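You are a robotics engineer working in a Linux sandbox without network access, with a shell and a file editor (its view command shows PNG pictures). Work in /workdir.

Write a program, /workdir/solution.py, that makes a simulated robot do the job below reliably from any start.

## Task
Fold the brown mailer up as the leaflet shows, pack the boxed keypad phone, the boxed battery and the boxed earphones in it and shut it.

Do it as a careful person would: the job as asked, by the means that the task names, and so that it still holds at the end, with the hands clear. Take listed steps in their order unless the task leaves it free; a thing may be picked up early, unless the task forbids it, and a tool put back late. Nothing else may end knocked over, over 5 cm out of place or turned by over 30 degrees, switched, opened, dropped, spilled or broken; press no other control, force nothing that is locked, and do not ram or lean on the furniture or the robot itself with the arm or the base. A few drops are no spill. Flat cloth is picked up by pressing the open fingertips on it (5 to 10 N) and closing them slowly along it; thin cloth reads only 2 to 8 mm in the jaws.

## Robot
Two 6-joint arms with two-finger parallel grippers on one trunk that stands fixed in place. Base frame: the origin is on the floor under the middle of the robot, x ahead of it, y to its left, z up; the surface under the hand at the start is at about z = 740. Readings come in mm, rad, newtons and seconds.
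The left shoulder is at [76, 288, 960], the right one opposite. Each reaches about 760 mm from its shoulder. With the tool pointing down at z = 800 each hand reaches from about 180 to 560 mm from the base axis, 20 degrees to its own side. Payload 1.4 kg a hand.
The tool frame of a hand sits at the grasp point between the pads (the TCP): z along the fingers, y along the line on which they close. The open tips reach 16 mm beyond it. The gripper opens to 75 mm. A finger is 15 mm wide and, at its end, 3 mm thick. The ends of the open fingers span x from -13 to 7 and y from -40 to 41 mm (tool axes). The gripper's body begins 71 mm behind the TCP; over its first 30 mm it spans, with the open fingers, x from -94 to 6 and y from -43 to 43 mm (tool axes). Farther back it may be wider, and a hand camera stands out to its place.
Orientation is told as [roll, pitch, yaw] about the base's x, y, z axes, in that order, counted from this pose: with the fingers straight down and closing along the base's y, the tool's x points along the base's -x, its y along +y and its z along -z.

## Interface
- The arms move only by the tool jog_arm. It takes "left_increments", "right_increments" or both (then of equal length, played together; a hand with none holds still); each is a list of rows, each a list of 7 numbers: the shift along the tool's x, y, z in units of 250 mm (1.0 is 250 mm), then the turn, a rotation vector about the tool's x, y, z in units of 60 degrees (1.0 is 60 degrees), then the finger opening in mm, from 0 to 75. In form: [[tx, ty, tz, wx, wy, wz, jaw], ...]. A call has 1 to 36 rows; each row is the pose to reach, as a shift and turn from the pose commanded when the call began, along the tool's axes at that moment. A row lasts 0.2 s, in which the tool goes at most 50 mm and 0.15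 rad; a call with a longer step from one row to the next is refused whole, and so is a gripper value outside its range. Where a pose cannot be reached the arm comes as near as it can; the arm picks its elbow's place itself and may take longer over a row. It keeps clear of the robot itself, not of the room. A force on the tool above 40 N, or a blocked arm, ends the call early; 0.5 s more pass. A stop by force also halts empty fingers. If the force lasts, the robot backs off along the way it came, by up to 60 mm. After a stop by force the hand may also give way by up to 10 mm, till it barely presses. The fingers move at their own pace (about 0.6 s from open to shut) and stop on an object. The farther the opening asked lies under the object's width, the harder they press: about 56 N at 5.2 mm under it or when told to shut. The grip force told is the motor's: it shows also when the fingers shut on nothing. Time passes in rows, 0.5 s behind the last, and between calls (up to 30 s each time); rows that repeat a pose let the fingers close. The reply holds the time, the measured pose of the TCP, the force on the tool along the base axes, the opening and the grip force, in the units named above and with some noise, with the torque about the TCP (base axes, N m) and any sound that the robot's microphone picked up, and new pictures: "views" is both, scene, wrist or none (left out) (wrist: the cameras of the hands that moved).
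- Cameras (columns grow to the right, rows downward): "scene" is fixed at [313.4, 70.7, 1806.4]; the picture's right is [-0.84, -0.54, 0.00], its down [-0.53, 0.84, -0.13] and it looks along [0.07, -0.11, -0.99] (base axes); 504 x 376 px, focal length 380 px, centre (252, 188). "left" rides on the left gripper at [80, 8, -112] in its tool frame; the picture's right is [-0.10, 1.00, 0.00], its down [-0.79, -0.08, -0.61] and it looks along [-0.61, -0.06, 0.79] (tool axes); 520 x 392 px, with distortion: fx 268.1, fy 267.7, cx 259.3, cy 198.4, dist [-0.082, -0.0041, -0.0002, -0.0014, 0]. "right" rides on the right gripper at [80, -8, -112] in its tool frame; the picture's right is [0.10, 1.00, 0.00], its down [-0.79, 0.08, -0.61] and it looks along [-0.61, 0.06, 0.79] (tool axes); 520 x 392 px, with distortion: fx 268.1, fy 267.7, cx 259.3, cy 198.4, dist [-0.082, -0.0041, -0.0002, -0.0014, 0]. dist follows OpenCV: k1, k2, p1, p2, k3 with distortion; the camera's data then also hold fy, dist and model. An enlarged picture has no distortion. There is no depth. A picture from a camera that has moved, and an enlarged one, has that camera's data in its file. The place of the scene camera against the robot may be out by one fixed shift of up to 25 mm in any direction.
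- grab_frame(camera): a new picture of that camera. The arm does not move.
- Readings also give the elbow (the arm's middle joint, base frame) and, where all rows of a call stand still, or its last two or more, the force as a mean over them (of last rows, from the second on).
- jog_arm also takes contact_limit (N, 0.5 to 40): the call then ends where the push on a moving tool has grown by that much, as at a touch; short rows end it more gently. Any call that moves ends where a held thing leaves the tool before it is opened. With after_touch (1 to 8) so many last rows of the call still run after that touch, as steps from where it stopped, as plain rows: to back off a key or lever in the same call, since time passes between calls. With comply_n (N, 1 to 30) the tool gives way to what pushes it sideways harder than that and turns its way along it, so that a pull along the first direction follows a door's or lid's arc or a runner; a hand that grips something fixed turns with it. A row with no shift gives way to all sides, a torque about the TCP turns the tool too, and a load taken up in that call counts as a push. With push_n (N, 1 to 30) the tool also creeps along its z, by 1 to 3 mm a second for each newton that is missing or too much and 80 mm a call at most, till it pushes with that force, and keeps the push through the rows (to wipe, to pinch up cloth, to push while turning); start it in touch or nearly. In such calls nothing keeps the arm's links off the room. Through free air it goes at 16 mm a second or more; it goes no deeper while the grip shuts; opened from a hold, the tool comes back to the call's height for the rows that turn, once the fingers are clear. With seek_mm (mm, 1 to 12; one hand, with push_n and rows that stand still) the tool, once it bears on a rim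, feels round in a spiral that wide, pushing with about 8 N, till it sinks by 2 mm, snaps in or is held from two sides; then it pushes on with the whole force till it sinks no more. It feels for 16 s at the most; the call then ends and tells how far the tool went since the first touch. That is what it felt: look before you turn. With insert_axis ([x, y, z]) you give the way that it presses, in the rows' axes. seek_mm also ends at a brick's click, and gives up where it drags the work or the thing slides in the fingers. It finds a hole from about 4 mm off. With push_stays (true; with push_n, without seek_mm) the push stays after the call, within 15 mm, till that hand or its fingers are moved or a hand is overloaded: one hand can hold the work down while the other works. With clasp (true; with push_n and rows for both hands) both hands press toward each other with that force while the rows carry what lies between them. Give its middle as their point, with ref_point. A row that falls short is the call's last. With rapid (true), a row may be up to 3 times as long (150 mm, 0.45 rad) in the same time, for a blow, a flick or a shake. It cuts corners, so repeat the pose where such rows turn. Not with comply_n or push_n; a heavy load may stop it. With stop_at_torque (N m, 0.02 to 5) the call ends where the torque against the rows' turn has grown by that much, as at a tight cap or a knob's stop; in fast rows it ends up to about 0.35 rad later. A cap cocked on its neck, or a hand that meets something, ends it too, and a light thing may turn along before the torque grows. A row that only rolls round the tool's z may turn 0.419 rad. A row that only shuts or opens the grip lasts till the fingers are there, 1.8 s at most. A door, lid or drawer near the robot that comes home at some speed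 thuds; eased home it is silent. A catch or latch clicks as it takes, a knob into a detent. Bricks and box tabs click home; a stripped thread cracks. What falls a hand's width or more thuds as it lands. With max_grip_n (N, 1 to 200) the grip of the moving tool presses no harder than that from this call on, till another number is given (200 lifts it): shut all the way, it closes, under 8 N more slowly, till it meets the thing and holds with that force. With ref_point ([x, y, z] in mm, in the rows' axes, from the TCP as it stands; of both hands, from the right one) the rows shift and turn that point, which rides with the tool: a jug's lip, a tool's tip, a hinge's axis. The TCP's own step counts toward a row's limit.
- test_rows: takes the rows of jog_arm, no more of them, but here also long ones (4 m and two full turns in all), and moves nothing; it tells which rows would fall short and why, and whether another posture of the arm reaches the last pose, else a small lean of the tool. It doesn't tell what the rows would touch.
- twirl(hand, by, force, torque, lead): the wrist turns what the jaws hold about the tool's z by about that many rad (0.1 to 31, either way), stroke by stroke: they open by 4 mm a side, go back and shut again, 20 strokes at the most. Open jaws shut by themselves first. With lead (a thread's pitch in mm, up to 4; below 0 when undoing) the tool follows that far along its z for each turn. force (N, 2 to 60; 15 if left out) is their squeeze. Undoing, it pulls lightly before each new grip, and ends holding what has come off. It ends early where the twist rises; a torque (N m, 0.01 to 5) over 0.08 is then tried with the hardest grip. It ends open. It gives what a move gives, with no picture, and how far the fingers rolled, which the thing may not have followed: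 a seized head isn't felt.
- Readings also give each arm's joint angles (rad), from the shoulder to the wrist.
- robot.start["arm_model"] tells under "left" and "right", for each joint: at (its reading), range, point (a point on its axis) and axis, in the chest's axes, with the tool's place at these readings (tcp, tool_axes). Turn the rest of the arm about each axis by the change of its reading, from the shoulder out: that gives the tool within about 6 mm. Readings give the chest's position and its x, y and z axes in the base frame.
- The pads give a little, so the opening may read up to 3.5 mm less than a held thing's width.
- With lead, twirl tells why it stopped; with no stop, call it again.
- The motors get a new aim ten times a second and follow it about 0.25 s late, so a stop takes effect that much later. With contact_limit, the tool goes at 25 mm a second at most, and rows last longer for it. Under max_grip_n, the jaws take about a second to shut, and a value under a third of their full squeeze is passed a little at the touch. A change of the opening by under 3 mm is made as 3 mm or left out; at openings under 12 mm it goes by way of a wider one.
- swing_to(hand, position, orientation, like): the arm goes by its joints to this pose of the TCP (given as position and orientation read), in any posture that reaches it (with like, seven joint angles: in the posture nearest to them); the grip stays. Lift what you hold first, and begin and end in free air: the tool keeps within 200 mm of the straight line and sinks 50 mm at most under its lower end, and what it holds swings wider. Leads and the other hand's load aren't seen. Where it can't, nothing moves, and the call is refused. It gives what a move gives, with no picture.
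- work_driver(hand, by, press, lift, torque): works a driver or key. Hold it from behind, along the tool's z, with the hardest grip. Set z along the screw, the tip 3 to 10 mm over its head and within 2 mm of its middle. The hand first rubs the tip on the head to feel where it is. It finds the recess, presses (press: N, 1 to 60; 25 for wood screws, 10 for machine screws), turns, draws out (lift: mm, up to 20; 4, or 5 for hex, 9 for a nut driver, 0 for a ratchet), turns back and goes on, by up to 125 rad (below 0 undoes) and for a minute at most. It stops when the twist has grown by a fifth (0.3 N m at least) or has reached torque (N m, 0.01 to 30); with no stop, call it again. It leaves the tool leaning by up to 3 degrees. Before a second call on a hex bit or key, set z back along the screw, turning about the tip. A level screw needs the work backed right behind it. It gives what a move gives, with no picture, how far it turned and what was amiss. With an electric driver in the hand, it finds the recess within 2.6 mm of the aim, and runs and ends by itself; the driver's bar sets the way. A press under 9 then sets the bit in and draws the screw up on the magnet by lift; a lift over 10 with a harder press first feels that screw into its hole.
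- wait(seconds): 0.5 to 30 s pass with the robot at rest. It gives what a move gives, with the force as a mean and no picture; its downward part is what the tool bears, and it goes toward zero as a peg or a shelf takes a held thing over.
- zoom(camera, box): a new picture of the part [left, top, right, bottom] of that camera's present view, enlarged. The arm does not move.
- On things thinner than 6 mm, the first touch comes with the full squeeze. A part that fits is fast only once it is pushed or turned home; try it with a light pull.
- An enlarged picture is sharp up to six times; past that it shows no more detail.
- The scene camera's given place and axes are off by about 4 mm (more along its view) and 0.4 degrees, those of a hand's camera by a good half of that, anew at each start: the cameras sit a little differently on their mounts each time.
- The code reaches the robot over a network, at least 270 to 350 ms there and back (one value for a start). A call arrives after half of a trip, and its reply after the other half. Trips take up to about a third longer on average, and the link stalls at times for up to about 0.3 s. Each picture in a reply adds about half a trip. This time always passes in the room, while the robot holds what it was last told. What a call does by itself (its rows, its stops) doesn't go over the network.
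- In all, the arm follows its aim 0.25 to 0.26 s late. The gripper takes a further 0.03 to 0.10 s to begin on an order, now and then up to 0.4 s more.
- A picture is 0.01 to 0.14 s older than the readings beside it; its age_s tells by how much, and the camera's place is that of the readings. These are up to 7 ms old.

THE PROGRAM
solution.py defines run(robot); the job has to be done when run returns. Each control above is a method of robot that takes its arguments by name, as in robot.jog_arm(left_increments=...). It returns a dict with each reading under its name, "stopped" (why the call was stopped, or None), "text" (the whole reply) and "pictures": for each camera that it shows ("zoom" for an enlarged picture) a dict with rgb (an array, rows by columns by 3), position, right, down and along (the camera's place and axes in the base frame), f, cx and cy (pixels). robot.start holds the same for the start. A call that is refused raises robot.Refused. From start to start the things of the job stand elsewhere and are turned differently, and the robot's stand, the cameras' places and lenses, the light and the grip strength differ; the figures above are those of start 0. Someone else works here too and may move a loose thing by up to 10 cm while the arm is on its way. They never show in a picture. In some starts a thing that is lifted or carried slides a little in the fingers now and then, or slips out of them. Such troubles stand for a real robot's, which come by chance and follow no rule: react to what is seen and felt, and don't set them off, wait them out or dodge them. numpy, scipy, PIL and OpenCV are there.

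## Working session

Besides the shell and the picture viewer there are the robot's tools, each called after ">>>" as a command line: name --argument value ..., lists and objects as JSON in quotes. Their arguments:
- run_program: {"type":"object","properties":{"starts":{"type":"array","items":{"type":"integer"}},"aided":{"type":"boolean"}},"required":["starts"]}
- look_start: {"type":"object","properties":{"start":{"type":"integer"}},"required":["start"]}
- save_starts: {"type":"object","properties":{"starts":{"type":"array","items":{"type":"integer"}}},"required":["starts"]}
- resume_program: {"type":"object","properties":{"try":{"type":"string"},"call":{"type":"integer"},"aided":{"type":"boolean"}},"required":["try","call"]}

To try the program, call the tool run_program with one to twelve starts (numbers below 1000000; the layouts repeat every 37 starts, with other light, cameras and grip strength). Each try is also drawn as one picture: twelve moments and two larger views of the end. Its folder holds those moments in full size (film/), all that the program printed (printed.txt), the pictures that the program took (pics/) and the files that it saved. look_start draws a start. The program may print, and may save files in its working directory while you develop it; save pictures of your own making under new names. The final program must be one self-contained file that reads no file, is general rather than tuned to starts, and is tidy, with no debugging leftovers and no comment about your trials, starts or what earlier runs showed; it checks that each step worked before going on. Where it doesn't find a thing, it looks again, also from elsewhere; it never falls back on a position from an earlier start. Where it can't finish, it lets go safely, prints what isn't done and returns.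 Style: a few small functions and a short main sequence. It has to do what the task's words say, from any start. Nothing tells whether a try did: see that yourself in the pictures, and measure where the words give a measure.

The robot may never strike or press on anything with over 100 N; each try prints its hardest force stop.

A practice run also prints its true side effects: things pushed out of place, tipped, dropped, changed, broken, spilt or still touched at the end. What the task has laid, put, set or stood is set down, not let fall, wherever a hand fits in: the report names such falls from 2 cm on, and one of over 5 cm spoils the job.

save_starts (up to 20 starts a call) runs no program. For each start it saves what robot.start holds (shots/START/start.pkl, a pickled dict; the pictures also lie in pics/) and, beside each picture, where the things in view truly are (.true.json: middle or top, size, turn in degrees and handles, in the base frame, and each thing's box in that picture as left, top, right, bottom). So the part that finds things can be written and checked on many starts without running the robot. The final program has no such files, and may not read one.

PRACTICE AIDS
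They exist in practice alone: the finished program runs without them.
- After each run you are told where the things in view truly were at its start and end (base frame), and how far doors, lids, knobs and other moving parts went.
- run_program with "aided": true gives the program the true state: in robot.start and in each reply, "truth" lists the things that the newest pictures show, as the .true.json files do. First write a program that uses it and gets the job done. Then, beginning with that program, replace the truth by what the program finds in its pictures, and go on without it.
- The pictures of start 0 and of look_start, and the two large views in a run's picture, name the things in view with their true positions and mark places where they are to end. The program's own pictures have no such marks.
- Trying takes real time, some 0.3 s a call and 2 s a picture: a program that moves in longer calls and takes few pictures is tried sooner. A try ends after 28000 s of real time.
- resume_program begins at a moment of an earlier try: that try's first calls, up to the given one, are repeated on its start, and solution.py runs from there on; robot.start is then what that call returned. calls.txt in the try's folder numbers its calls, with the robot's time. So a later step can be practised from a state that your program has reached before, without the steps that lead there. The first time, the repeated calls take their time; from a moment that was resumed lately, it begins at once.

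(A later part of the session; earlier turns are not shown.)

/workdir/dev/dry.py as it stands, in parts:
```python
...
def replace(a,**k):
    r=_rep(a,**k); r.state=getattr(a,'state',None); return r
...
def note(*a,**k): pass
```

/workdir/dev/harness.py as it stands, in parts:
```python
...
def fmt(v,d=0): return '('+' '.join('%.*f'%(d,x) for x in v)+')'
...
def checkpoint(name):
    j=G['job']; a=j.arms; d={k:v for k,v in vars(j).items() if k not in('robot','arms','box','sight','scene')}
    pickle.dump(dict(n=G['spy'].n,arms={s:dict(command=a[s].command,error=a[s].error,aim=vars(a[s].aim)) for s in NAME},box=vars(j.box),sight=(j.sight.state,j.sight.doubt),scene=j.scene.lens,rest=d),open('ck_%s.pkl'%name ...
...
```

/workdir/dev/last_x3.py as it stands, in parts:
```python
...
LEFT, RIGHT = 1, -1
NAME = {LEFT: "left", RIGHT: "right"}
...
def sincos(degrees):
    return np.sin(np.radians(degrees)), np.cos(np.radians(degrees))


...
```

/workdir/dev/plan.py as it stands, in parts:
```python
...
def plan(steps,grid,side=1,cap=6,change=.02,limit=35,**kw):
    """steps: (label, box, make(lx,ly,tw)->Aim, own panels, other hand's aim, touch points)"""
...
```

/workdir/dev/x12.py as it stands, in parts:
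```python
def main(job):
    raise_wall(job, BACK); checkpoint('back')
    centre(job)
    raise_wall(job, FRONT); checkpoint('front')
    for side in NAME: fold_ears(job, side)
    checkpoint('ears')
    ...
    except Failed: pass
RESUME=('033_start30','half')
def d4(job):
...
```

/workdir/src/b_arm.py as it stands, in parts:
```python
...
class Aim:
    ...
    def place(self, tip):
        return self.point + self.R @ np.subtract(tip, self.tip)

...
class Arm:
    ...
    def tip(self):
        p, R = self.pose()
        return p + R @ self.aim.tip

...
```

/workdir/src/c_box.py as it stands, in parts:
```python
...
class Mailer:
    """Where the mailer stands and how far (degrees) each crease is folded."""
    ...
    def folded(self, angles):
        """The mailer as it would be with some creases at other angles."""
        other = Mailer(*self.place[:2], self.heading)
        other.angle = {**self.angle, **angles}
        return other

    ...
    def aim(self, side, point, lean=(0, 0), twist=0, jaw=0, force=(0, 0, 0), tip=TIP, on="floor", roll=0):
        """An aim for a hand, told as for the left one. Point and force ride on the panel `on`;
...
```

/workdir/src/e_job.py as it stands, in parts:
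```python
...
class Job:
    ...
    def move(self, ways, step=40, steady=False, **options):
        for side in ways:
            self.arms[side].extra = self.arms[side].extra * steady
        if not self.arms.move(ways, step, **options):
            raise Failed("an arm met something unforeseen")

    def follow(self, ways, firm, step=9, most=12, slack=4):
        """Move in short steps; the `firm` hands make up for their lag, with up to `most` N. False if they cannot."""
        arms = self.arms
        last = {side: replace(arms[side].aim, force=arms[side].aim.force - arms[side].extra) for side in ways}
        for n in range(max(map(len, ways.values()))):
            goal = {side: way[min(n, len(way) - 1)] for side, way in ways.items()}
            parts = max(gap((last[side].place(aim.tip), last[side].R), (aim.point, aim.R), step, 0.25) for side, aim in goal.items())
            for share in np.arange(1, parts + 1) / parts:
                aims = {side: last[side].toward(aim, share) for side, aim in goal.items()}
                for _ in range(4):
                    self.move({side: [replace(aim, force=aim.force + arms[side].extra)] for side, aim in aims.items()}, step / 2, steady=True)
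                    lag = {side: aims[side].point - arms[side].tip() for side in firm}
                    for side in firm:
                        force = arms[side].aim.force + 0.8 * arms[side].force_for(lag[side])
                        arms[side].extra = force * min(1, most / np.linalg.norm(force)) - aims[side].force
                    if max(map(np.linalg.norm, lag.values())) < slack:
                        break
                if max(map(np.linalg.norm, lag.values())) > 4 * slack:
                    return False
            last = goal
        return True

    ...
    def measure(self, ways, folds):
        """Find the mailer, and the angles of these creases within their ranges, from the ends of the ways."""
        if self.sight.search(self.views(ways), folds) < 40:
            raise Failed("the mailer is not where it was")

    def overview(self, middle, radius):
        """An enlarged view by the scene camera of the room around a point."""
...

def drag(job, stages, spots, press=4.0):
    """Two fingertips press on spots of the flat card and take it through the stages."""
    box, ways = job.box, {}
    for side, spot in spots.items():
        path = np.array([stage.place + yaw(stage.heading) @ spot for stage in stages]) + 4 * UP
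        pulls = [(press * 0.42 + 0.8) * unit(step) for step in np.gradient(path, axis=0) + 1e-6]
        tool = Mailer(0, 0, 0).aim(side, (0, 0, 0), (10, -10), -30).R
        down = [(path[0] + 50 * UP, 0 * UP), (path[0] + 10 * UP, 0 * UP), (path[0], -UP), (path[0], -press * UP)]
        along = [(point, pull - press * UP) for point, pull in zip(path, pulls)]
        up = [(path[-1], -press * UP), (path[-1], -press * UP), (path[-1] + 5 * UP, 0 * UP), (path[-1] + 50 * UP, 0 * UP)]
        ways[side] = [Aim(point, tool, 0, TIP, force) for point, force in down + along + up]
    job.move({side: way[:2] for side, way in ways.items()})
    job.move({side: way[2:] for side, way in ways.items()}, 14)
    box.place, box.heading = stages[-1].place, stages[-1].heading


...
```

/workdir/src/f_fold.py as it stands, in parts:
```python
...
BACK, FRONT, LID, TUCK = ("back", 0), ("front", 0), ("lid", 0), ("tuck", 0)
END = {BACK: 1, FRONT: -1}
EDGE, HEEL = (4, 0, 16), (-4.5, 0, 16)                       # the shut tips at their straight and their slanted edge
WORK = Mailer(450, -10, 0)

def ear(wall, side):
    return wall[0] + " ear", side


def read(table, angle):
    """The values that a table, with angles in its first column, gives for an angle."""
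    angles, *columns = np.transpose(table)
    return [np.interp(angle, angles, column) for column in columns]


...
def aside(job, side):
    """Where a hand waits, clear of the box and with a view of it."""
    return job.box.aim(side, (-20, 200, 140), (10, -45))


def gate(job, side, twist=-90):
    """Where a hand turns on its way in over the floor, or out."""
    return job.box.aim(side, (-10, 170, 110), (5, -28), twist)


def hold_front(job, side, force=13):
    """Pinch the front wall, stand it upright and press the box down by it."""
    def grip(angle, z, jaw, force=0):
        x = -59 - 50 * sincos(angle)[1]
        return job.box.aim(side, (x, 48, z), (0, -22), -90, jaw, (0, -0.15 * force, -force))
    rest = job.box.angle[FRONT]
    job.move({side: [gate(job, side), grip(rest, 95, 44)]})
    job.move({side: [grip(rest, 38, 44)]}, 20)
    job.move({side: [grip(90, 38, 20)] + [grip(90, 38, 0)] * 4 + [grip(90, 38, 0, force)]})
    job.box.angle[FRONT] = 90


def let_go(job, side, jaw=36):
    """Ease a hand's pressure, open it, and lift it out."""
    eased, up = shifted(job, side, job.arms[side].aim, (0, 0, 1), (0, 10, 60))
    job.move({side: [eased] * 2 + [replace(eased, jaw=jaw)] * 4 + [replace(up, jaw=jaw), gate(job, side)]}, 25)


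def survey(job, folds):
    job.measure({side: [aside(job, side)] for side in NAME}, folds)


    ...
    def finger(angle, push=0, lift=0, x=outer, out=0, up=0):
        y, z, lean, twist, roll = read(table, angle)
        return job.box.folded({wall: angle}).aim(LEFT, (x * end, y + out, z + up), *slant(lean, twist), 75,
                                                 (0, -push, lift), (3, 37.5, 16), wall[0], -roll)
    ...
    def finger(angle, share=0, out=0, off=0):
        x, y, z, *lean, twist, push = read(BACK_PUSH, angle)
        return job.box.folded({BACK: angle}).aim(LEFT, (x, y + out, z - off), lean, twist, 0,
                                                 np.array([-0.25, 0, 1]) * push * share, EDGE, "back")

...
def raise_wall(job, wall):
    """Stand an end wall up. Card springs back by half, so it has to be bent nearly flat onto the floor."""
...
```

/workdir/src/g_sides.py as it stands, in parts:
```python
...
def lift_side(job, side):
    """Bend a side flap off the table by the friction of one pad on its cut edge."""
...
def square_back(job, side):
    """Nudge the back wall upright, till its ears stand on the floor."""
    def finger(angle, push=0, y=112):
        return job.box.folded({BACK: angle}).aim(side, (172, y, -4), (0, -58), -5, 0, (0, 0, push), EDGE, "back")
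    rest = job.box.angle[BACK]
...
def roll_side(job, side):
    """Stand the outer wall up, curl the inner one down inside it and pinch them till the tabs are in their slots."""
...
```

```bash
cd /workdir && python - <<'EOF'
s=open('src/e_job.py').read()
s=s.replace('def follow(self, ways, firm, step=9, most=12, slack=4):','def follow(self, ways, firm, step=9, most=12, slack=4, heed=(1, 1, 1)):')
s=s.replace('''with up to `most` N. False if they cannot."""''','''with up to `most` N, along the
        axes that they `heed`. False if they cannot."""''')
s=s.replace("lag = {side: aims[side].point - arms[side].tip() for side in firm}","lag = {side: (aims[side].point - arms[side].tip()) * heed for side in firm}")
s=s.replace('''    job.move({side: way[2:] for side, way in ways.items()}, 14)
''','''    job.move({side: way[2:-4] for side, way in ways.items()}, 14); note('dragged %s' % [fmt(w[-5].point-job.arms[k].tip()) for k,w in ways.items()], LEFT, RIGHT)
    job.follow({side: way[-5:-4] for side, way in ways.items()}, ways, most=press + 3, heed=(1, 1, 0)); note('caught %s' % [fmt(w[-5].point-job.arms[k].tip()) for k,w in ways.items()], LEFT, RIGHT)
    job.move({side: way[-4:] for side, way in ways.items()}, 14)
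''')
open('src/e_job.py','w').write(s)
s=open('dev/x12.py').read()
s=s.replace("    raise_wall(job, BACK); checkpoint('back')\n","").replace("RESUME=('033_start30','half')","RESUME=('041_start30','back')")
open('dev/x12.py','w').write(s)
EOF
./mk x12
```

```text
(no output)
```

>>> resume_program --try "041_start30" --call 91 --aided true

```text
start 30: the program ran to its end; ended at 263 s after 31 calls; force stops 0; side effects: none; picture: runs/042_start30/film.png
truly, at the start (base frame, mm): brown mailer middle [409.0, -78.0, 741.0], turned -84.0 degrees; boxed keypad phone middle [569.0, 327.0, 749.0], turned 131.0 degrees; brown mailer inside top [413.0, -78.0, 743.0], turned -84.0 degrees; boxed battery middle [599.0, -274.0, 748.0], turned 30.0 degrees; boxed earphones middle [608.0, -383.0, 748.0], turned -61.0 degrees; brown mailer left front ear middle [308.0, 34.0, 741.0], turned to -0.0 degrees (shut 90.0, open 0.0); brown mailer left outer wall middle [396.0, 51.0, 741.0], turned to -0.0 degrees (shut 90.0, open 0.0); brown mailer left wall top middle [393.0, 86.0, 741.0], turned to 0.0 degrees (shut 90.0, open 0.0); brown mailer left inner wall middle [390.0, 120.0, 741.0], turned to 0.0 degrees (shut 90.0, open 0.0); brown mailer front wall middle [319.0, -87.0, 741.0], turned to 0.0 degrees (shut 90.0, open 0.0); brown mailer left back ear middle [486.0, 51.0, 741.0], turned to 0.0 degrees (shut 90.0, open 0.0); brown mailer back wall middle [499.0, -70.0, 741.0], turned to -0.0 degrees (shut 90.0, open 0.0); brown mailer right front ear middle [332.0, -208.0, 741.0], turned to -0.0 degrees (shut 90.0, open 0.0); brown mailer right outer wall middle [421.0, -208.0, 741.0], turned to -0.0 degrees (shut 90.0, open 0.0); brown mailer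 left lid wing middle [577.0, 49.0, 741.0], turned to 0.0 degrees (shut 90.0, open 0.0); brown mailer right inner wall middle [428.0, -277.0, 741.0], turned to 0.0 degrees (shut 90.0, open 0.0)
truly, at the end (base frame, mm): brown mailer middle [447.0, -15.0, 742.0], turned -93.0 degrees; boxed keypad phone middle [569.0, 324.0, 749.0], turned 132.0 degrees; brown mailer inside top [451.0, -15.0, 743.0], turned -93.0 degrees; boxed battery middle [599.0, -274.0, 748.0], turned 30.0 degrees; boxed earphones middle [608.0, -383.0, 748.0], turned -61.0 degrees; brown mailer right lid wing middle [526.0, -129.0, 860.0], turned to -0.1 degrees (shut 90.0, open 0.0); brown mailer left lid wing middle [537.0, 91.0, 860.0], turned to -0.0 degrees (shut 90.0, open 0.0); brown mailer left inner wall middle [457.0, 184.0, 742.0], turned to 0.0 degrees (shut 90.0, open 0.0); brown mailer right inner wall middle [437.0, -214.0, 741.0], turned to 0.0 degrees (shut 90.0, open 0.0); brown mailer left wall top middle [455.0, 150.0, 742.0], turned to -0.0 degrees (shut 90.0, open 0.0); brown mailer right wall top middle [439.0, -180.0, 741.0], turned to -0.0 degrees (shut 90.0, open 0.0); brown mailer right back ear middle [511.0, -139.0, 770.0], turned to -11.4 degrees (shut 90.0, open 0.0); brown mailer right outer wall middle [440.0, -145.0, 742.0], turned to 0.0 degrees (shut 90.0, open 0.0); brown mailer left outer wall middle [453.0, 115.0, 742.0], turned to 0.0 degrees (shut 90.0, open 0.0); brown mailer left back ear middle [522.0, 102.0, 770.0], turned to -7.6 degrees (shut 90.0, open 0.0); brown mailer left front ear middle [364.0, 111.0, 742.0], turned to 0.0 degrees (shut 90.0, open 0.0)
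truly, parts that move: brown mailer left front ear turns from 90 (shut) to 0 (open) degrees: -0 at the start, -0 to -0 on the way, 0 at the end; brown mailer left outer wall turns from 90 (shut) to 0 (open) degrees: -0 at the start, -6 to 0.1 on the way, 0 at the end; brown mailer left wall top turns from 90 (shut) to 0 (open) degrees: 0 at the start, -0.1 to 2.7 on the way, -0 at the end; brown mailer left inner wall turns from 90 (shut) to 0 (open) degrees: 0 at the start, 0 to 1.1 on the way, 0 at the end; brown mailer front wall turns from 90 (shut) to 0 (open) degrees: 0 at the start, 0 to 0.1 on the way, 0.1 at the end; brown mailer left back ear turns from 90 (shut) to 0 (open) degrees: 0 at the start, -28.5 to 13.9 on the way, -7.6 at the end; brown mailer back wall turns from 90 (shut) to 0 (open) degrees: -0 at the start, -0 to 148.6 on the way, 86.8 at the end; brown mailer right front ear turns from 90 (shut) to 0 (open) degrees: -0 at the start, -0 to 1.4 on the way, 1.1 at the end
93 dragged ['(-12 -1 1)', '(-12 -1 1)'] l(50 193 3) F(0.3 0.1 -1.5) r(41 187 3) F(0.4 -0.0 -1.3) M(417 -14) h1 t0 beL=-7.6 beR=-11.5 feR=1.2
96 caught ['(-2 -0 0)', '(-3 -0 0)'] l(40 192 4) F(-0.0 -0.4 -1.3) r(32 188 4) F(-0.7 0.1 -0.1) M(416 -14) h0 t0 
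98  see 154 (406.9 -11.3) -0.1 /(416 -14) 0 
100 dragged ['(-13 -1 1)', '(-12 -0 0)'] l(30 192 3) F(0.6 -0.1 -1.7) r(30 189 4) F(0.6 -0.0 -1.8) M(433 -14) h0 t0 
104 caught ['(-0 1 0)', '(-2 -1 -0)'] l(18 191 4) F(-1.1 0.1 -0.1) r(20 187 4) F(-0.5 -0.0 -0.6) M(430 -14) h1 t0 
106  see 169 (421.1 -11.1) 0.2 /(430 -14) 1 
108 dragged ['(-12 0 0)', '(-13 -0 -0)'] l(17 191 4) F(0.5 0.1 -1.7) r(16 189 4) F(0.8 -0.0 -2.1) M(446 -14) h-1 t0 
112 caught ['(-2 -0 -0)', '(2 0 -0)'] l(7 191 4) F(-0.7 -0.1 -0.7) r(1 189 4) F(-0.4 -0.0 -0.9) M(444 -14) h-1 t0 
114  see 242 (432.0 -10.7) -0.6 /(444 -14) -1 
116 dragged ['(-10 -1 0)', '(-16 -1 -1)'] l(1 191 4) F(0.6 -0.0 -2.0) r(11 188 5) F(0.5 0.1 -1.9) M(450 -14) h-3 t0 
120 caught ['(0 1 -0)', '(0 0 -1)'] l(-9 190 4) F(-0.1 -0.3 -1.3) r(-5 190 5) F(-0.6 -0.1 -0.7) M(447 -15) h-3 t0 
122  see 235 (434.8 -11.5) -2.6 /(447 -15) -3 
FAILED the mailer does not slide to the work place
```

```bash
cd /workdir && sed -i 's/def drag(job, stages, spots, press=4.0)/def drag(job, stages, spots, press=7.0)/; s/(press \* 0.42 + 0.8)/(press * 0.42 + 0.2)/' src/e_job.py && ./mk x12
```

```text
(no output)
```

>>> resume_program --try "041_start30" --call 91 --aided true

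```text
start 30: the program ran to its end; ended at 553 s after 198 calls; force stops 0; side effects: none; picture: runs/043_start30/film.png
truly, at the start (base frame, mm): brown mailer middle [409.0, -78.0, 741.0], turned -84.0 degrees; boxed keypad phone middle [569.0, 327.0, 749.0], turned 131.0 degrees; brown mailer inside top [413.0, -78.0, 743.0], turned -84.0 degrees; boxed battery middle [599.0, -274.0, 748.0], turned 30.0 degrees; boxed earphones middle [608.0, -383.0, 748.0], turned -61.0 degrees; brown mailer left front ear middle [308.0, 34.0, 741.0], turned to -0.0 degrees (shut 90.0, open 0.0); brown mailer left outer wall middle [396.0, 51.0, 741.0], turned to -0.0 degrees (shut 90.0, open 0.0); brown mailer left wall top middle [393.0, 86.0, 741.0], turned to 0.0 degrees (shut 90.0, open 0.0); brown mailer left inner wall middle [390.0, 120.0, 741.0], turned to 0.0 degrees (shut 90.0, open 0.0); brown mailer front wall middle [319.0, -87.0, 741.0], turned to 0.0 degrees (shut 90.0, open 0.0); brown mailer left back ear middle [486.0, 51.0, 741.0], turned to 0.0 degrees (shut 90.0, open 0.0); brown mailer back wall middle [499.0, -70.0, 741.0], turned to -0.0 degrees (shut 90.0, open 0.0); brown mailer right front ear middle [332.0, -208.0, 741.0], turned to -0.0 degrees (shut 90.0, open 0.0); brown mailer right outer wall middle [421.0, -208.0, 741.0], turned to -0.0 degrees (shut 90.0, open 0.0); brown mailer left lid wing middle [577.0, 49.0, 741.0], turned to 0.0 degrees (shut 90.0, open 0.0); brown mailer right inner wall middle [428.0, -277.0, 741.0], turned to 0.0 degrees (shut 90.0, open 0.0)
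truly, at the end (base frame, mm): brown mailer middle [470.0, -12.0, 741.0], turned -95.0 degrees; boxed keypad phone middle [569.0, 324.0, 749.0], turned 132.0 degrees; brown mailer inside top [474.0, -12.0, 743.0], turned -95.0 degrees; boxed battery middle [599.0, -274.0, 748.0], turned 30.0 degrees; boxed earphones middle [608.0, -383.0, 748.0], turned -61.0 degrees; brown mailer left inner wall middle [489.0, 186.0, 743.0], turned to 0.1 degrees (shut 90.0, open 0.0); brown mailer left lid wing middle [565.0, 90.0, 860.0], turned to 1.0 degrees (shut 90.0, open 0.0); brown mailer right inner wall middle [451.0, -210.0, 742.0], turned to 0.0 degrees (shut 90.0, open 0.0); brown mailer right lid wing middle [545.0, -130.0, 860.0], turned to 0.0 degrees (shut 90.0, open 0.0); brown mailer left wall top middle [486.0, 152.0, 742.0], turned to 0.7 degrees (shut 90.0, open 0.0); brown mailer right wall top middle [455.0, -176.0, 742.0], turned to 0.5 degrees (shut 90.0, open 0.0); brown mailer left front ear middle [447.0, 90.0, 772.0], turned to 81.4 degrees (shut 90.0, open 0.0); brown mailer right front ear middle [428.0, -107.0, 772.0], turned to 81.6 degrees (shut 90.0, open 0.0); brown mailer left outer wall middle [483.0, 118.0, 742.0], turned to 0.3 degrees (shut 90.0, open 0.0); brown mailer left back ear middle [520.0, 83.0, 777.0], turned to 80.6 degrees (shut 90.0, open 0.0); brown mailer right outer wall middle [458.0, -141.0, 742.0], turned to 0.1 degrees (shut 90.0, open 0.0)
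truly, parts that move: brown mailer left front ear turns from 90 (shut) to 0 (open) degrees: -0 at the start, -71.1 to 154.8 on the way, 81.4 at the end; brown mailer left outer wall turns from 90 (shut) to 0 (open) degrees: -0 at the start, -7.2 to 0.3 on the way, 0.3 at the end; brown mailer left wall top turns from 90 (shut) to 0 (open) degrees: 0 at the start, -0.1 to 5.4 on the way, 0.7 at the end; brown mailer left inner wall turns from 90 (shut) to 0 (open) degrees: 0 at the start, 0 to 1.1 on the way, 0.1 at the end; brown mailer front wall turns from 90 (shut) to 0 (open) degrees: 0 at the start, 0 to 159 on the way, 89.7 at the end; brown mailer left back ear turns from 90 (shut) to 0 (open) degrees: 0 at the start, -7.6 to 153.3 on the way, 80.6 at the end; brown mailer back wall turns from 90 (shut) to 0 (open) degrees: -0 at the start, -0 to 86.8 on the way, 77.1 at the end; brown mailer right front ear turns from 90 (shut) to 0 (open) degrees: -0 at the start, -71.1 to 153.4 on the way, 81.6 at the end
93 dragged ['(-3 -2 1)', '(-3 1 1)'] l(42 194 3) F(2.1 -0.1 -5.4) r(32 189 3) F(1.9 -0.2 -5.1) M(456 -13) h0 t0 feR=1.2 beL=-7.6 beR=-11.5 wL=1.3
97 caught ['(-6 0 1)', '(-8 -1 0)'] l(45 191 3) F(-0.5 -0.5 -2.7) r(37 187 4) F(-1.4 0.2 -1.5) M(459 -13) h-1 t0 
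99  see 292 (444.7 -10.2) -0.3 /(457 -13) -1 
106  see 182 (444.6 -10.0) 0.1 /(457 -13) 0 feL=12.4/13.8
110 3 l(-107 95 10) F(0.9 -4.4 3.1) w75 M(457 -13) h0 t0 feL=21.7 bac=83.3 fro=9.1
133 pried l(-68 92 46) F(4.7 -7.7 2.6) w75 M(465 -14) h-3 t2 feL=40.3 fro=62.8 oR=2
135  see 101 (452.0 -11.2) -2.8 /(465 -14) -3 fro=29.7/30.8 feL=19.4/21.0
183 peak l(-12 60 16) F(4.9 -4.3 -14.7) r(27 22 4) F(0.3 -2.6 -9.0) M(470 -12) h-6 t0 feL=-71.1 fro=159 feR=-71.1 oR=0.2 rL=0.9
186  see 465 (457.2 -8.8) -5.6 /(470 -12) -6 fro=93.0/None feL=-38.4/-37.5 feR=-28.9/-37.5
== checkpoint front 186 t=362
191 at l(93 125 13) F(0.5 -0.3 -0.2)  fro=89.2 feR=-37.4
202 peak l(18 94 20) F(0.1 -1.3 -0.5)  beL=92.3 feL=-37.5
203 off l(27 207 56) F(-0.6 0.2 0.3)  beL=46.3
205 at l(47 138 21) F(0.4 -0.7 -1.3)  
215 peak l(40 56 17) F(0.9 -0.9 -0.6) M(470 -11) h-6 t0 beL=153.3 bac=77.7
216 off l(14 185 56) F(-0.5 0.5 1.2)  beL=80.7
218 at l(-101 115 17) F(1.7 -1.7 -2.5)  
235 peak l(-40 57 16) F(-0.7 -1.1 -0.4)  feL=154.8
236 off l(-19 183 53) F(-1.4 1.3 2.5)  feL=81.5
238  see 476 (457.5 -8.4) -5.3 /(470 -12) -6 beL=81.0/80.7 feL=81.6/81.5 bac=77.7/None fro=91.1/None
243 at r(97 122 13) F(0.4 -0.4 -0.2) M(470 -12) h-6 t0 
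253 peak r(20 93 25) F(-0.2 -0.7 -0.2)  beR=91.8 bac=79.5
254 off r(31 206 59) F(-0.5 1.2 1.0)  beR=45.6
256 at r(50 137 22) F(0.7 -0.7 -1.6)  
266 peak r(42 57 19) F(1.8 -1.2 -1.7)  beR=152.7 bac=77.1
267 off r(19 184 63) F(-1.0 1.3 2.2) M(470 -12) h-5 t0 beR=80.3
269 at r(-97 118 18) F(1.0 -0.8 -1.2)  
286 peak r(-38 58 16) F(-0.8 -1.4 -0.9)  feR=153.4
287 off r(-16 183 55) F(-1.6 2.0 3.2)  feR=81.6
289  see 524 (457.8 -8.7) -5.2 /(470 -12) -5 beR=80.2/None feR=84.7/81.6 bac=77.3/None fro=89.5/None
== checkpoint ears 289 t=552
```

```bash
cd /workdir && python - <<'EOF'
s=open('src/e_job.py').read()
s=s.replace('def follow(self, ways, firm, step=9, most=12, slack=4, heed=(1, 1, 1)):','def follow(self, ways, firm, step=9, most=12, slack=4):')
s=s.replace('''with up to `most` N, along the
        axes that they `heed`. False if they cannot."""''','''with up to `most` N. False if they cannot."""''')
s=s.replace("(aims[side].point - arms[side].tip()) * heed for","aims[side].point - arms[side].tip() for")
a=s.index("    job.move({side: way[2:-4]"); b=s.index("    box.place, box.heading = stages[-1]")
s=s[:a]+"    job.move({side: way[2:] for side, way in ways.items()}, 14)\n"+s[b:]
open('src/e_job.py','w').write(s)
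EOF
cat > dev/x13.py <<'EOF'
def main(job):
    side=LEFT
    hold_front(job,-side); note('held',-side)
    square_back(job,side)
    lift_side(job,side); checkpoint('lifted')
    roll_side(job,side)
    let_go(job,-side)
    survey(job,{})
    job.overview(job.box.place,200)
    checkpoint('side1')
def PRE(job):
    job.box.angle.update({BACK:78,FRONT:88,LID:1,**{ear(w,s):83 for w in END for s in NAME}}); job.arms.state=dict(job.box.angle); job.move({s:[aside(job,s)] for s in NAME})
RESUME=('043_start30','ears')
EOF
./dry x13 at=458,-9,-5; ./mk x13
```

```text
hold_front:61 r.tip-fro=-8@1
square_back:29 l m-1.01[0:far+0]
square_back:30 l m-0.96[0:far+0] l.fing-wL=-10@0
square_back:31 l m-0.62[0:far+0] l.tip-wL=-8@0
square_back:32 l m-0.55[1:far+0]
lift_side:16 l m-0.33[0:far+0]
roll_side:49 l.tip-feL=-5@0 l.fing-rL=-50@0
let_go:68 r.tip-fro=-10@0
rows 218 aims 73
```

```bash
cd /workdir && cat > dev/p3.py <<'EOF'
from plan import *
for c in (460,430):
  box=Mailer(c,-9,-3); box.angle.update({BACK:77,LID:1,FRONT:90,**{ear(w,s):83 for w in END for s in NAME}})
  H=box.aim(RIGHT,(-59,48,38),(0,-22),-90,0,(0,-2,-13))
  for spot in ((150,108),(165,120),(175,130)):
    steps=[]
    for a0,ang in ((77,70),(80,80),(95,95)):
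        b=box.folded({BACK:ang})
        steps.append((ang,box.folded({BACK:a0}),(lambda b:lambda lx,ly,tw:b.aim(LEFT,(*spot,-4),(lx,ly),tw,0,(0,0,2),EDGE,on='back'))(b),[('wing',1),LID],H))
    print(c,spot); plan(steps,(np.arange(-5,31,7.),np.arange(-75,-29,9.),np.arange(-30,61,15.)),change=.1)
EOF
cd dev; python p3.py; cd ..; for c in 410 430; do ./dry x12 at=$c,-10,0 f=d3 | grep -v "tip-"; ./dry x12 at=$c,-10,0 f=d4| grep -v "tip-"; done
```

```text
460 (150, 108)
70 (9 -75 -30) 4 joint (n ok 60)
80 (2 -75 -30) 2 joint (n ok 2)
95 (2 -75 -30) 2 own (n ok 45)
460 (165, 120)
70 (9 -66 60) 13 joint (n ok 104)
80 (2 -66 60) 2 own (n ok 8)
95 (2 -66 60) 7 own (n ok 65)
460 (175, 130)
70 (16 -66 -30) 14 joint (n ok 140)
80 (16 -66 -30) 9 own (n ok 123)
95 (16 -66 -30) 9 own (n ok 162)
430 (150, 108)
70 (2 -66 -15) 9 joint (n ok 87)
80 (2 -75 -15) 3 own (n ok 10)
95 (-5 -75 -15) 5 joint (n ok 80)
430 (165, 120)
70 (2 -66 -30) 6 joint (n ok 132)
80 (2 -66 -30) 3 own (n ok 27)
95 (2 -66 -30) 6 own (n ok 103)
430 (175, 130)
70 (2 -66 60) 9 joint (n ok 177)
80 (2 -66 60) 6 own (n ok 155)
95 (2 -66 60) 10 own (n ok 194)
d3:16 r.body-lid=0@0 r.body-tuc=1@0 r.body-wR=6@0
bend:219 l m0.17[0:q6+0]
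bend:219 l m0.11[1:q3+0]
bend:221 l m0.19[0:far+0]
rows 225 aims 68
d4:21 r.body-lid=-6@0 r.body-tuc=-5@0 r.body-wR=5@0
roll_side:46 l.body-tuc=7@4 l.body-wL=6@4 l.body-lid=7@5
roll_side:48 l.body-wL=7@0 gap26[5,5]@2
roll_side:51 l.body-tuc=5@1
rows 222 aims 73
d3:16 r.body-lid=0@0 r.body-tuc=1@0 r.body-wR=6@0
bend:219 l m0.17[0:q6+0]
bend:219 l m0.19[1:q3+0]
rows 225 aims 68
d4:21 r.body-lid=-6@0 r.body-tuc=-5@0 r.body-wR=5@0
roll_side:46 l.body-tuc=7@4 l.body-wL=6@4 l.body-lid=7@5
roll_side:48 l.body-wL=7@0 gap27[9,15]@2
roll_side:51 l.body-tuc=5@1
rows 222 aims 73
```

```bash
cd /workdir && python - <<'EOF'
s=open('src/f_fold.py').read()
a=s.index('def hold_front'); b=s.index('def let_go')
s=s[:a]+'''def hold_front(job, side, force=13):
    """Pinch the front wall, stand it upright, draw the box to the near work place and press it down."""
    def grip(angle, z, jaw, force=0):
        x = -59 - 50 * sincos(angle)[1]
        return box.aim(side, (x, 48, z), (0, -22), -90, jaw, (0, -0.15 * force, -force))
    box = job.box
    rest, box.angle[FRONT] = box.angle[FRONT], 90
    job.move({side: [gate(job, side), grip(rest, 95, 44)]})
    job.move({side: [grip(rest, 38, 44)] * 2 + [grip(90, 38, 20)] + [grip(90, 38, 0)] * 4}, 20)
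    if np.linalg.norm(box.place - NEAR.place) > 15 or abs(box.heading) > 5:
        box.place, box.heading = NEAR.place.copy(), NEAR.heading
        job.move({side: [grip(90, 38, 0, 0.5)] * 2}, 8)
    job.move({side: [grip(90, 38, 0, force)]})
    job.measure({-side: [aside(job, -side)]}, {BACK: (box.angle[BACK] - 12, 95)})


'''+s[b:]
s=s.replace("WORK = Mailer(450, -10, 0)","WORK, NEAR = Mailer(450, -10, 0), Mailer(422, -10, 0)")
open('src/f_fold.py','w').write(s)
s=open('src/g_sides.py').read()
s=s.replace('''    def finger(angle, push=0, y=112):
        return job.box.folded({BACK: angle}).aim(side, (172, y, -4), (0, -58), -5, 0, (0, 0, push), EDGE, "back")''','''    def finger(angle, push=0, y=122):
        return job.box.folded({BACK: angle}).aim(side, (175, y, -4), (6, -64), -20, 0, (0, 0, push), EDGE, "back")''')
open('src/g_sides.py','w').write(s)
EOF
./dry x13 at=458,-9,-5 | grep -v "tip-"; ./mk x13
```

```text
roll_side:48 gap27[9,15]@2
rows 228 aims 77
```

>>> resume_program --try "043_start30" --call 289 --aided true

```text
start 30: the program ran to its end; ended at 649 s after 54 calls; force stops 0; side effects: post mailer front is still touched; post mailer left side is still touched; post mailer left inner is still touched; picture: runs/044_start30/film.png
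truly, at the start (base frame, mm): brown mailer middle [409.0, -78.0, 741.0], turned -84.0 degrees; boxed keypad phone middle [569.0, 327.0, 749.0], turned 131.0 degrees; brown mailer inside top [413.0, -78.0, 743.0], turned -84.0 degrees; boxed battery middle [599.0, -274.0, 748.0], turned 30.0 degrees; boxed earphones middle [608.0, -383.0, 748.0], turned -61.0 degrees; brown mailer left front ear middle [308.0, 34.0, 741.0], turned to -0.0 degrees (shut 90.0, open 0.0); brown mailer left outer wall middle [396.0, 51.0, 741.0], turned to -0.0 degrees (shut 90.0, open 0.0); brown mailer left wall top middle [393.0, 86.0, 741.0], turned to 0.0 degrees (shut 90.0, open 0.0); brown mailer left inner wall middle [390.0, 120.0, 741.0], turned to 0.0 degrees (shut 90.0, open 0.0); brown mailer front wall middle [319.0, -87.0, 741.0], turned to 0.0 degrees (shut 90.0, open 0.0); brown mailer left back ear middle [486.0, 51.0, 741.0], turned to 0.0 degrees (shut 90.0, open 0.0); brown mailer back wall middle [499.0, -70.0, 741.0], turned to -0.0 degrees (shut 90.0, open 0.0); brown mailer right front ear middle [332.0, -208.0, 741.0], turned to -0.0 degrees (shut 90.0, open 0.0); brown mailer right outer wall middle [421.0, -208.0, 741.0], turned to -0.0 degrees (shut 90.0, open 0.0); brown mailer left lid wing middle [577.0, 49.0, 741.0], turned to 0.0 degrees (shut 90.0, open 0.0); brown mailer right inner wall middle [428.0, -277.0, 741.0], turned to 0.0 degrees (shut 90.0, open 0.0)
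truly, at the end (base frame, mm): brown mailer middle [442.0, -15.0, 742.0], turned -91.0 degrees; boxed keypad phone middle [569.0, 324.0, 749.0], turned 132.0 degrees; brown mailer inside top [446.0, -15.0, 743.0], turned -91.0 degrees; boxed battery middle [599.0, -274.0, 748.0], turned 30.0 degrees; boxed earphones middle [608.0, -383.0, 748.0], turned -61.0 degrees; brown mailer left front ear middle [410.0, 80.0, 773.0], turned to 89.5 degrees (shut 90.0, open 0.0); brown mailer left inner wall middle [444.0, 75.0, 776.0], turned to 106.6 degrees (shut 90.0, open 0.0); brown mailer left outer wall middle [444.0, 83.0, 773.0], turned to 89.7 degrees (shut 90.0, open 0.0); brown mailer left wall top middle [444.0, 80.0, 806.0], turned to 69.6 degrees (shut 90.0, open 0.0); brown mailer right front ear middle [407.0, -113.0, 773.0], turned to 81.4 degrees (shut 90.0, open 0.0); brown mailer front wall middle [382.0, -14.0, 773.0], turned to 88.3 degrees (shut 90.0, open 0.0); brown mailer left back ear middle [479.0, 79.0, 774.0], turned to 89.5 degrees (shut 90.0, open 0.0); brown mailer right back ear middle [477.0, -115.0, 774.0], turned to 80.2 degrees (shut 90.0, open 0.0); brown mailer right outer wall middle [440.0, -145.0, 742.0], turned to 0.3 degrees (shut 90.0, open 0.0); brown mailer left lid wing middle [512.0, 94.0, 863.0], turned to 1.4 degrees (shut 90.0, open 0.0); brown mailer back wall middle [504.0, -16.0, 773.0], turned to 84.8 degrees (shut 90.0, open 0.0)
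truly, parts that move: brown mailer left front ear turns from 90 (shut) to 0 (open) degrees: -0 at the start, -71.1 to 154.8 on the way, 89.5 at the end; brown mailer left outer wall turns from 90 (shut) to 0 (open) degrees: -0 at the start, -7.2 to 90.4 on the way, 89.7 at the end; brown mailer left wall top turns from 90 (shut) to 0 (open) degrees: 0 at the start, -0.1 to 92.6 on the way, 69.6 at the end; brown mailer left inner wall turns from 90 (shut) to 0 (open) degrees: 0 at the start, 0 to 106.6 on the way, 106.6 at the end; brown mailer front wall turns from 90 (shut) to 0 (open) degrees: 0 at the start, 0 to 159 on the way, 88.3 at the end; brown mailer left back ear turns from 90 (shut) to 0 (open) degrees: 0 at the start, -7.6 to 153.3 on the way, 89.5 at the end; brown mailer back wall turns from 90 (shut) to 0 (open) degrees: -0 at the start, -0 to 92.3 on the way, 84.8 at the end; brown mailer right front ear turns from 90 (shut) to 0 (open) degrees: -0 at the start, -71.1 to 153.4 on the way, 81.4 at the end
294  see 256 (429.6 -11.5) -0.3 /(442 -15) -1 bac=76.9/76.9
294 held r(-62 45 38) F(-0.3 -1.8 -12.4) w2 M(442 -15) h-1 t0 feR=81.5 fro=88.3 beR=80.3 bac=76.9 feL=81.4 wL=1
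304 square l(48 122 118) F(-1.1 -0.2 -0.4) r(-62 45 38) F(-0.3 -1.8 -12.4) w2 M(441 -15) h-1 t2 wL=5.8 fro=90.2 beL=80.6 bac=92.3
305 off l(74 184 117) F(-0.9 0.6 0.4) M(441 -15) h-1 t0 fro=88.3 wL=1.5 bac=87.6 lid=1.5
308 lifted l(-34 146 115) F(-0.7 -0.8 0.6) w56 r(-62 45 38) F(-0.3 -1.8 -12.4) w2  iL=8.2 rL=9 feL=86.4 oL=58.6 beL=83.7 bac=83.8
310  see 240 (428.5 -8.6) -0.4 /(441 -15) -1 oL=25.6/None rL=2.4/0.9
== checkpoint lifted 310 t=604
312 under l(-20 211 43) F(-0.5 -0.2 0.1)  iL=1 rL=0.9 oL=25.6 feL=81.5 beL=80.7
316 40 15 l(-22 182 82) F(0.3 -0.8 0.1)  iL=2.2 rL=2.5 oL=41.7 feL=84.1
321 70 20 l(-23 123 114) F(0.2 -1.5 -0.2)  iL=4 rL=4.9 oL=72.4 feL=87.8 beL=85.8
324 88 25 l(-22 83 115) F(0.3 -1.7 -1.1)  iL=6.5 rL=7.7 feL=90 oL=90.4 beL=90
326 90 50 l(-23 58 106) F(0.5 -1.4 -2.6) w20  iL=13.7 rL=30.2
331 90 75 l(-20 47 89) F(1.7 -1.8 -5.6) w52  iL=12 rL=53.9
332 90 90 l(-20 44 71) F(0.9 0.2 -4.1) w58  rL=64.8 iL=24.3 bac=82.2
333 105 l(-20 48 55) F(0.6 0.6 -3.6) w55  rL=69.5 iL=40.2
334 120 l(-20 53 45) F(0.3 0.2 -3.6) w51  rL=76.8 iL=48.7
335 130 l(-21 54 37) F(0.2 0.5 -3.2) w46  iL=50.5 rL=83.6
336 140 l(-20 58 32) F(0.4 0.5 -3.2) w40  iL=52.3 rL=88.3
337 150 l(-21 64 28) F(0.5 0.6 -3.5) w34  iL=58.7 rL=90.8
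338 160 l(-21 71 23) F(0.2 1.1 -2.9) w27  iL=66.3 rL=92.6
342 170 l(-21 78 23) F(1.4 2.1 -5.6) w20  iL=78.6 rL=86.8
  STOP 343 stopped in row 1 (left hand): the held thing left the tool; the commanded pose is now the measured o
FAILED an arm met something unforeseen
```

```bash
cd /workdir && python - <<'EOF'
import pickle
L=pickle.load(open('runs/044_start30/log.pkl','rb'))
for r in L[-7:]:
    T={t['name'].replace('brown mailer ',''):t.get('now') for t in r.get('truth') or []}
    print(r['n'],r['time'],r['left_grip_width'],r['left_grip_force'],r['left_force'],[T.get(k) for k in('left outer wall','left wall top','left inner wall','back wall')])
print(L[-1]['text'][:1500])
EOF
ls runs/044_start30/film runs/044_start30/pics | head -40
```

```text
337 640.9 34.4 0.4 [0.1, -1.9, 2.9] [89.8, 90.8, 58.7, 84.4]
338 642.1 27.4 0.2 [-0.7, -1.5, 2.1] [89.6, 92.6, 66.3, 84.7]
339 643.7 20.9 14.3 [-1.2, -0.2, 4.0] [89.0, 88.5, 76.1, 84.8]
340 644.8 20.6 13.5 [-0.1, -2.5, 4.8] [89.0, 87.8, 77.1, 84.8]
341 646.0 20.4 12.1 [0.8, -3.2, 4.7] [89.0, 87.0, 78.3, 84.8]
342 647.1 20.3 12.7 [-1.6, -1.4, 6.0] [89.0, 86.8, 78.6, 84.8]
343 648.6 11.8 7.3 [1.3, -0.2, -0.2] [89.7, 69.7, 106.4, 84.8]
time: 648.6
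left_position: [414.5, 68.2, 786.3]
left_orientation: [-0.044, -0.459, -0.014]
left_force: [1.3, -0.2, -0.2]
left_wrist_torque: [-0.11, -0.03, -0.04]
left_grip_width: 11.8
left_grip_force: 7.3
left_joint angles: [0.611, 0.581, 0.0, 1.908, 0.243, 1.785, 0.541]
left_elbow: [194.9, 204.9, 1181.0]
right_position: [377.9, -55.2, 800.7]
right_orientation: [-0.084, -0.417, 1.564]
right_force: [1.1, -0.4, -0.2]
right_wrist_torque: [0.12, -0.09, 0.0]
right_grip_width: 2.5
right_grip_force: 53.9
right_joint angles: [0.623, 0.506, 0.0, 1.944, 0.368, 1.29, -0.878]
right_elbow: [180.1, -214.2, 1191.0]
left joints allow a turn about the tool's z of: [0.175, -1.396]
chest position: [-0.0, 0.0, 959.9]
chest axes: [[1.0, 0.0, 0.0], [0.0, 1.0, 0.0], [0.0, 0.0, 1.0]]
stopped in row 1 (left hand): the held thing left the tool; the commanded pose is now the measured one
runs/044_start30/film:
00_197s.png
01_221s.png
02_251s.png
03_280s.png
04_312s.png
05_348s.png
06_389s.png
07_433s.png
08_484s.png
09_537s.png
10_599s.png
11_649s.png

runs/044_start30/pics:
340_left.json
340_left.png
340_right.json
340_right.png
345_left.json
345_left.png
363_left.json
363_left.png
```

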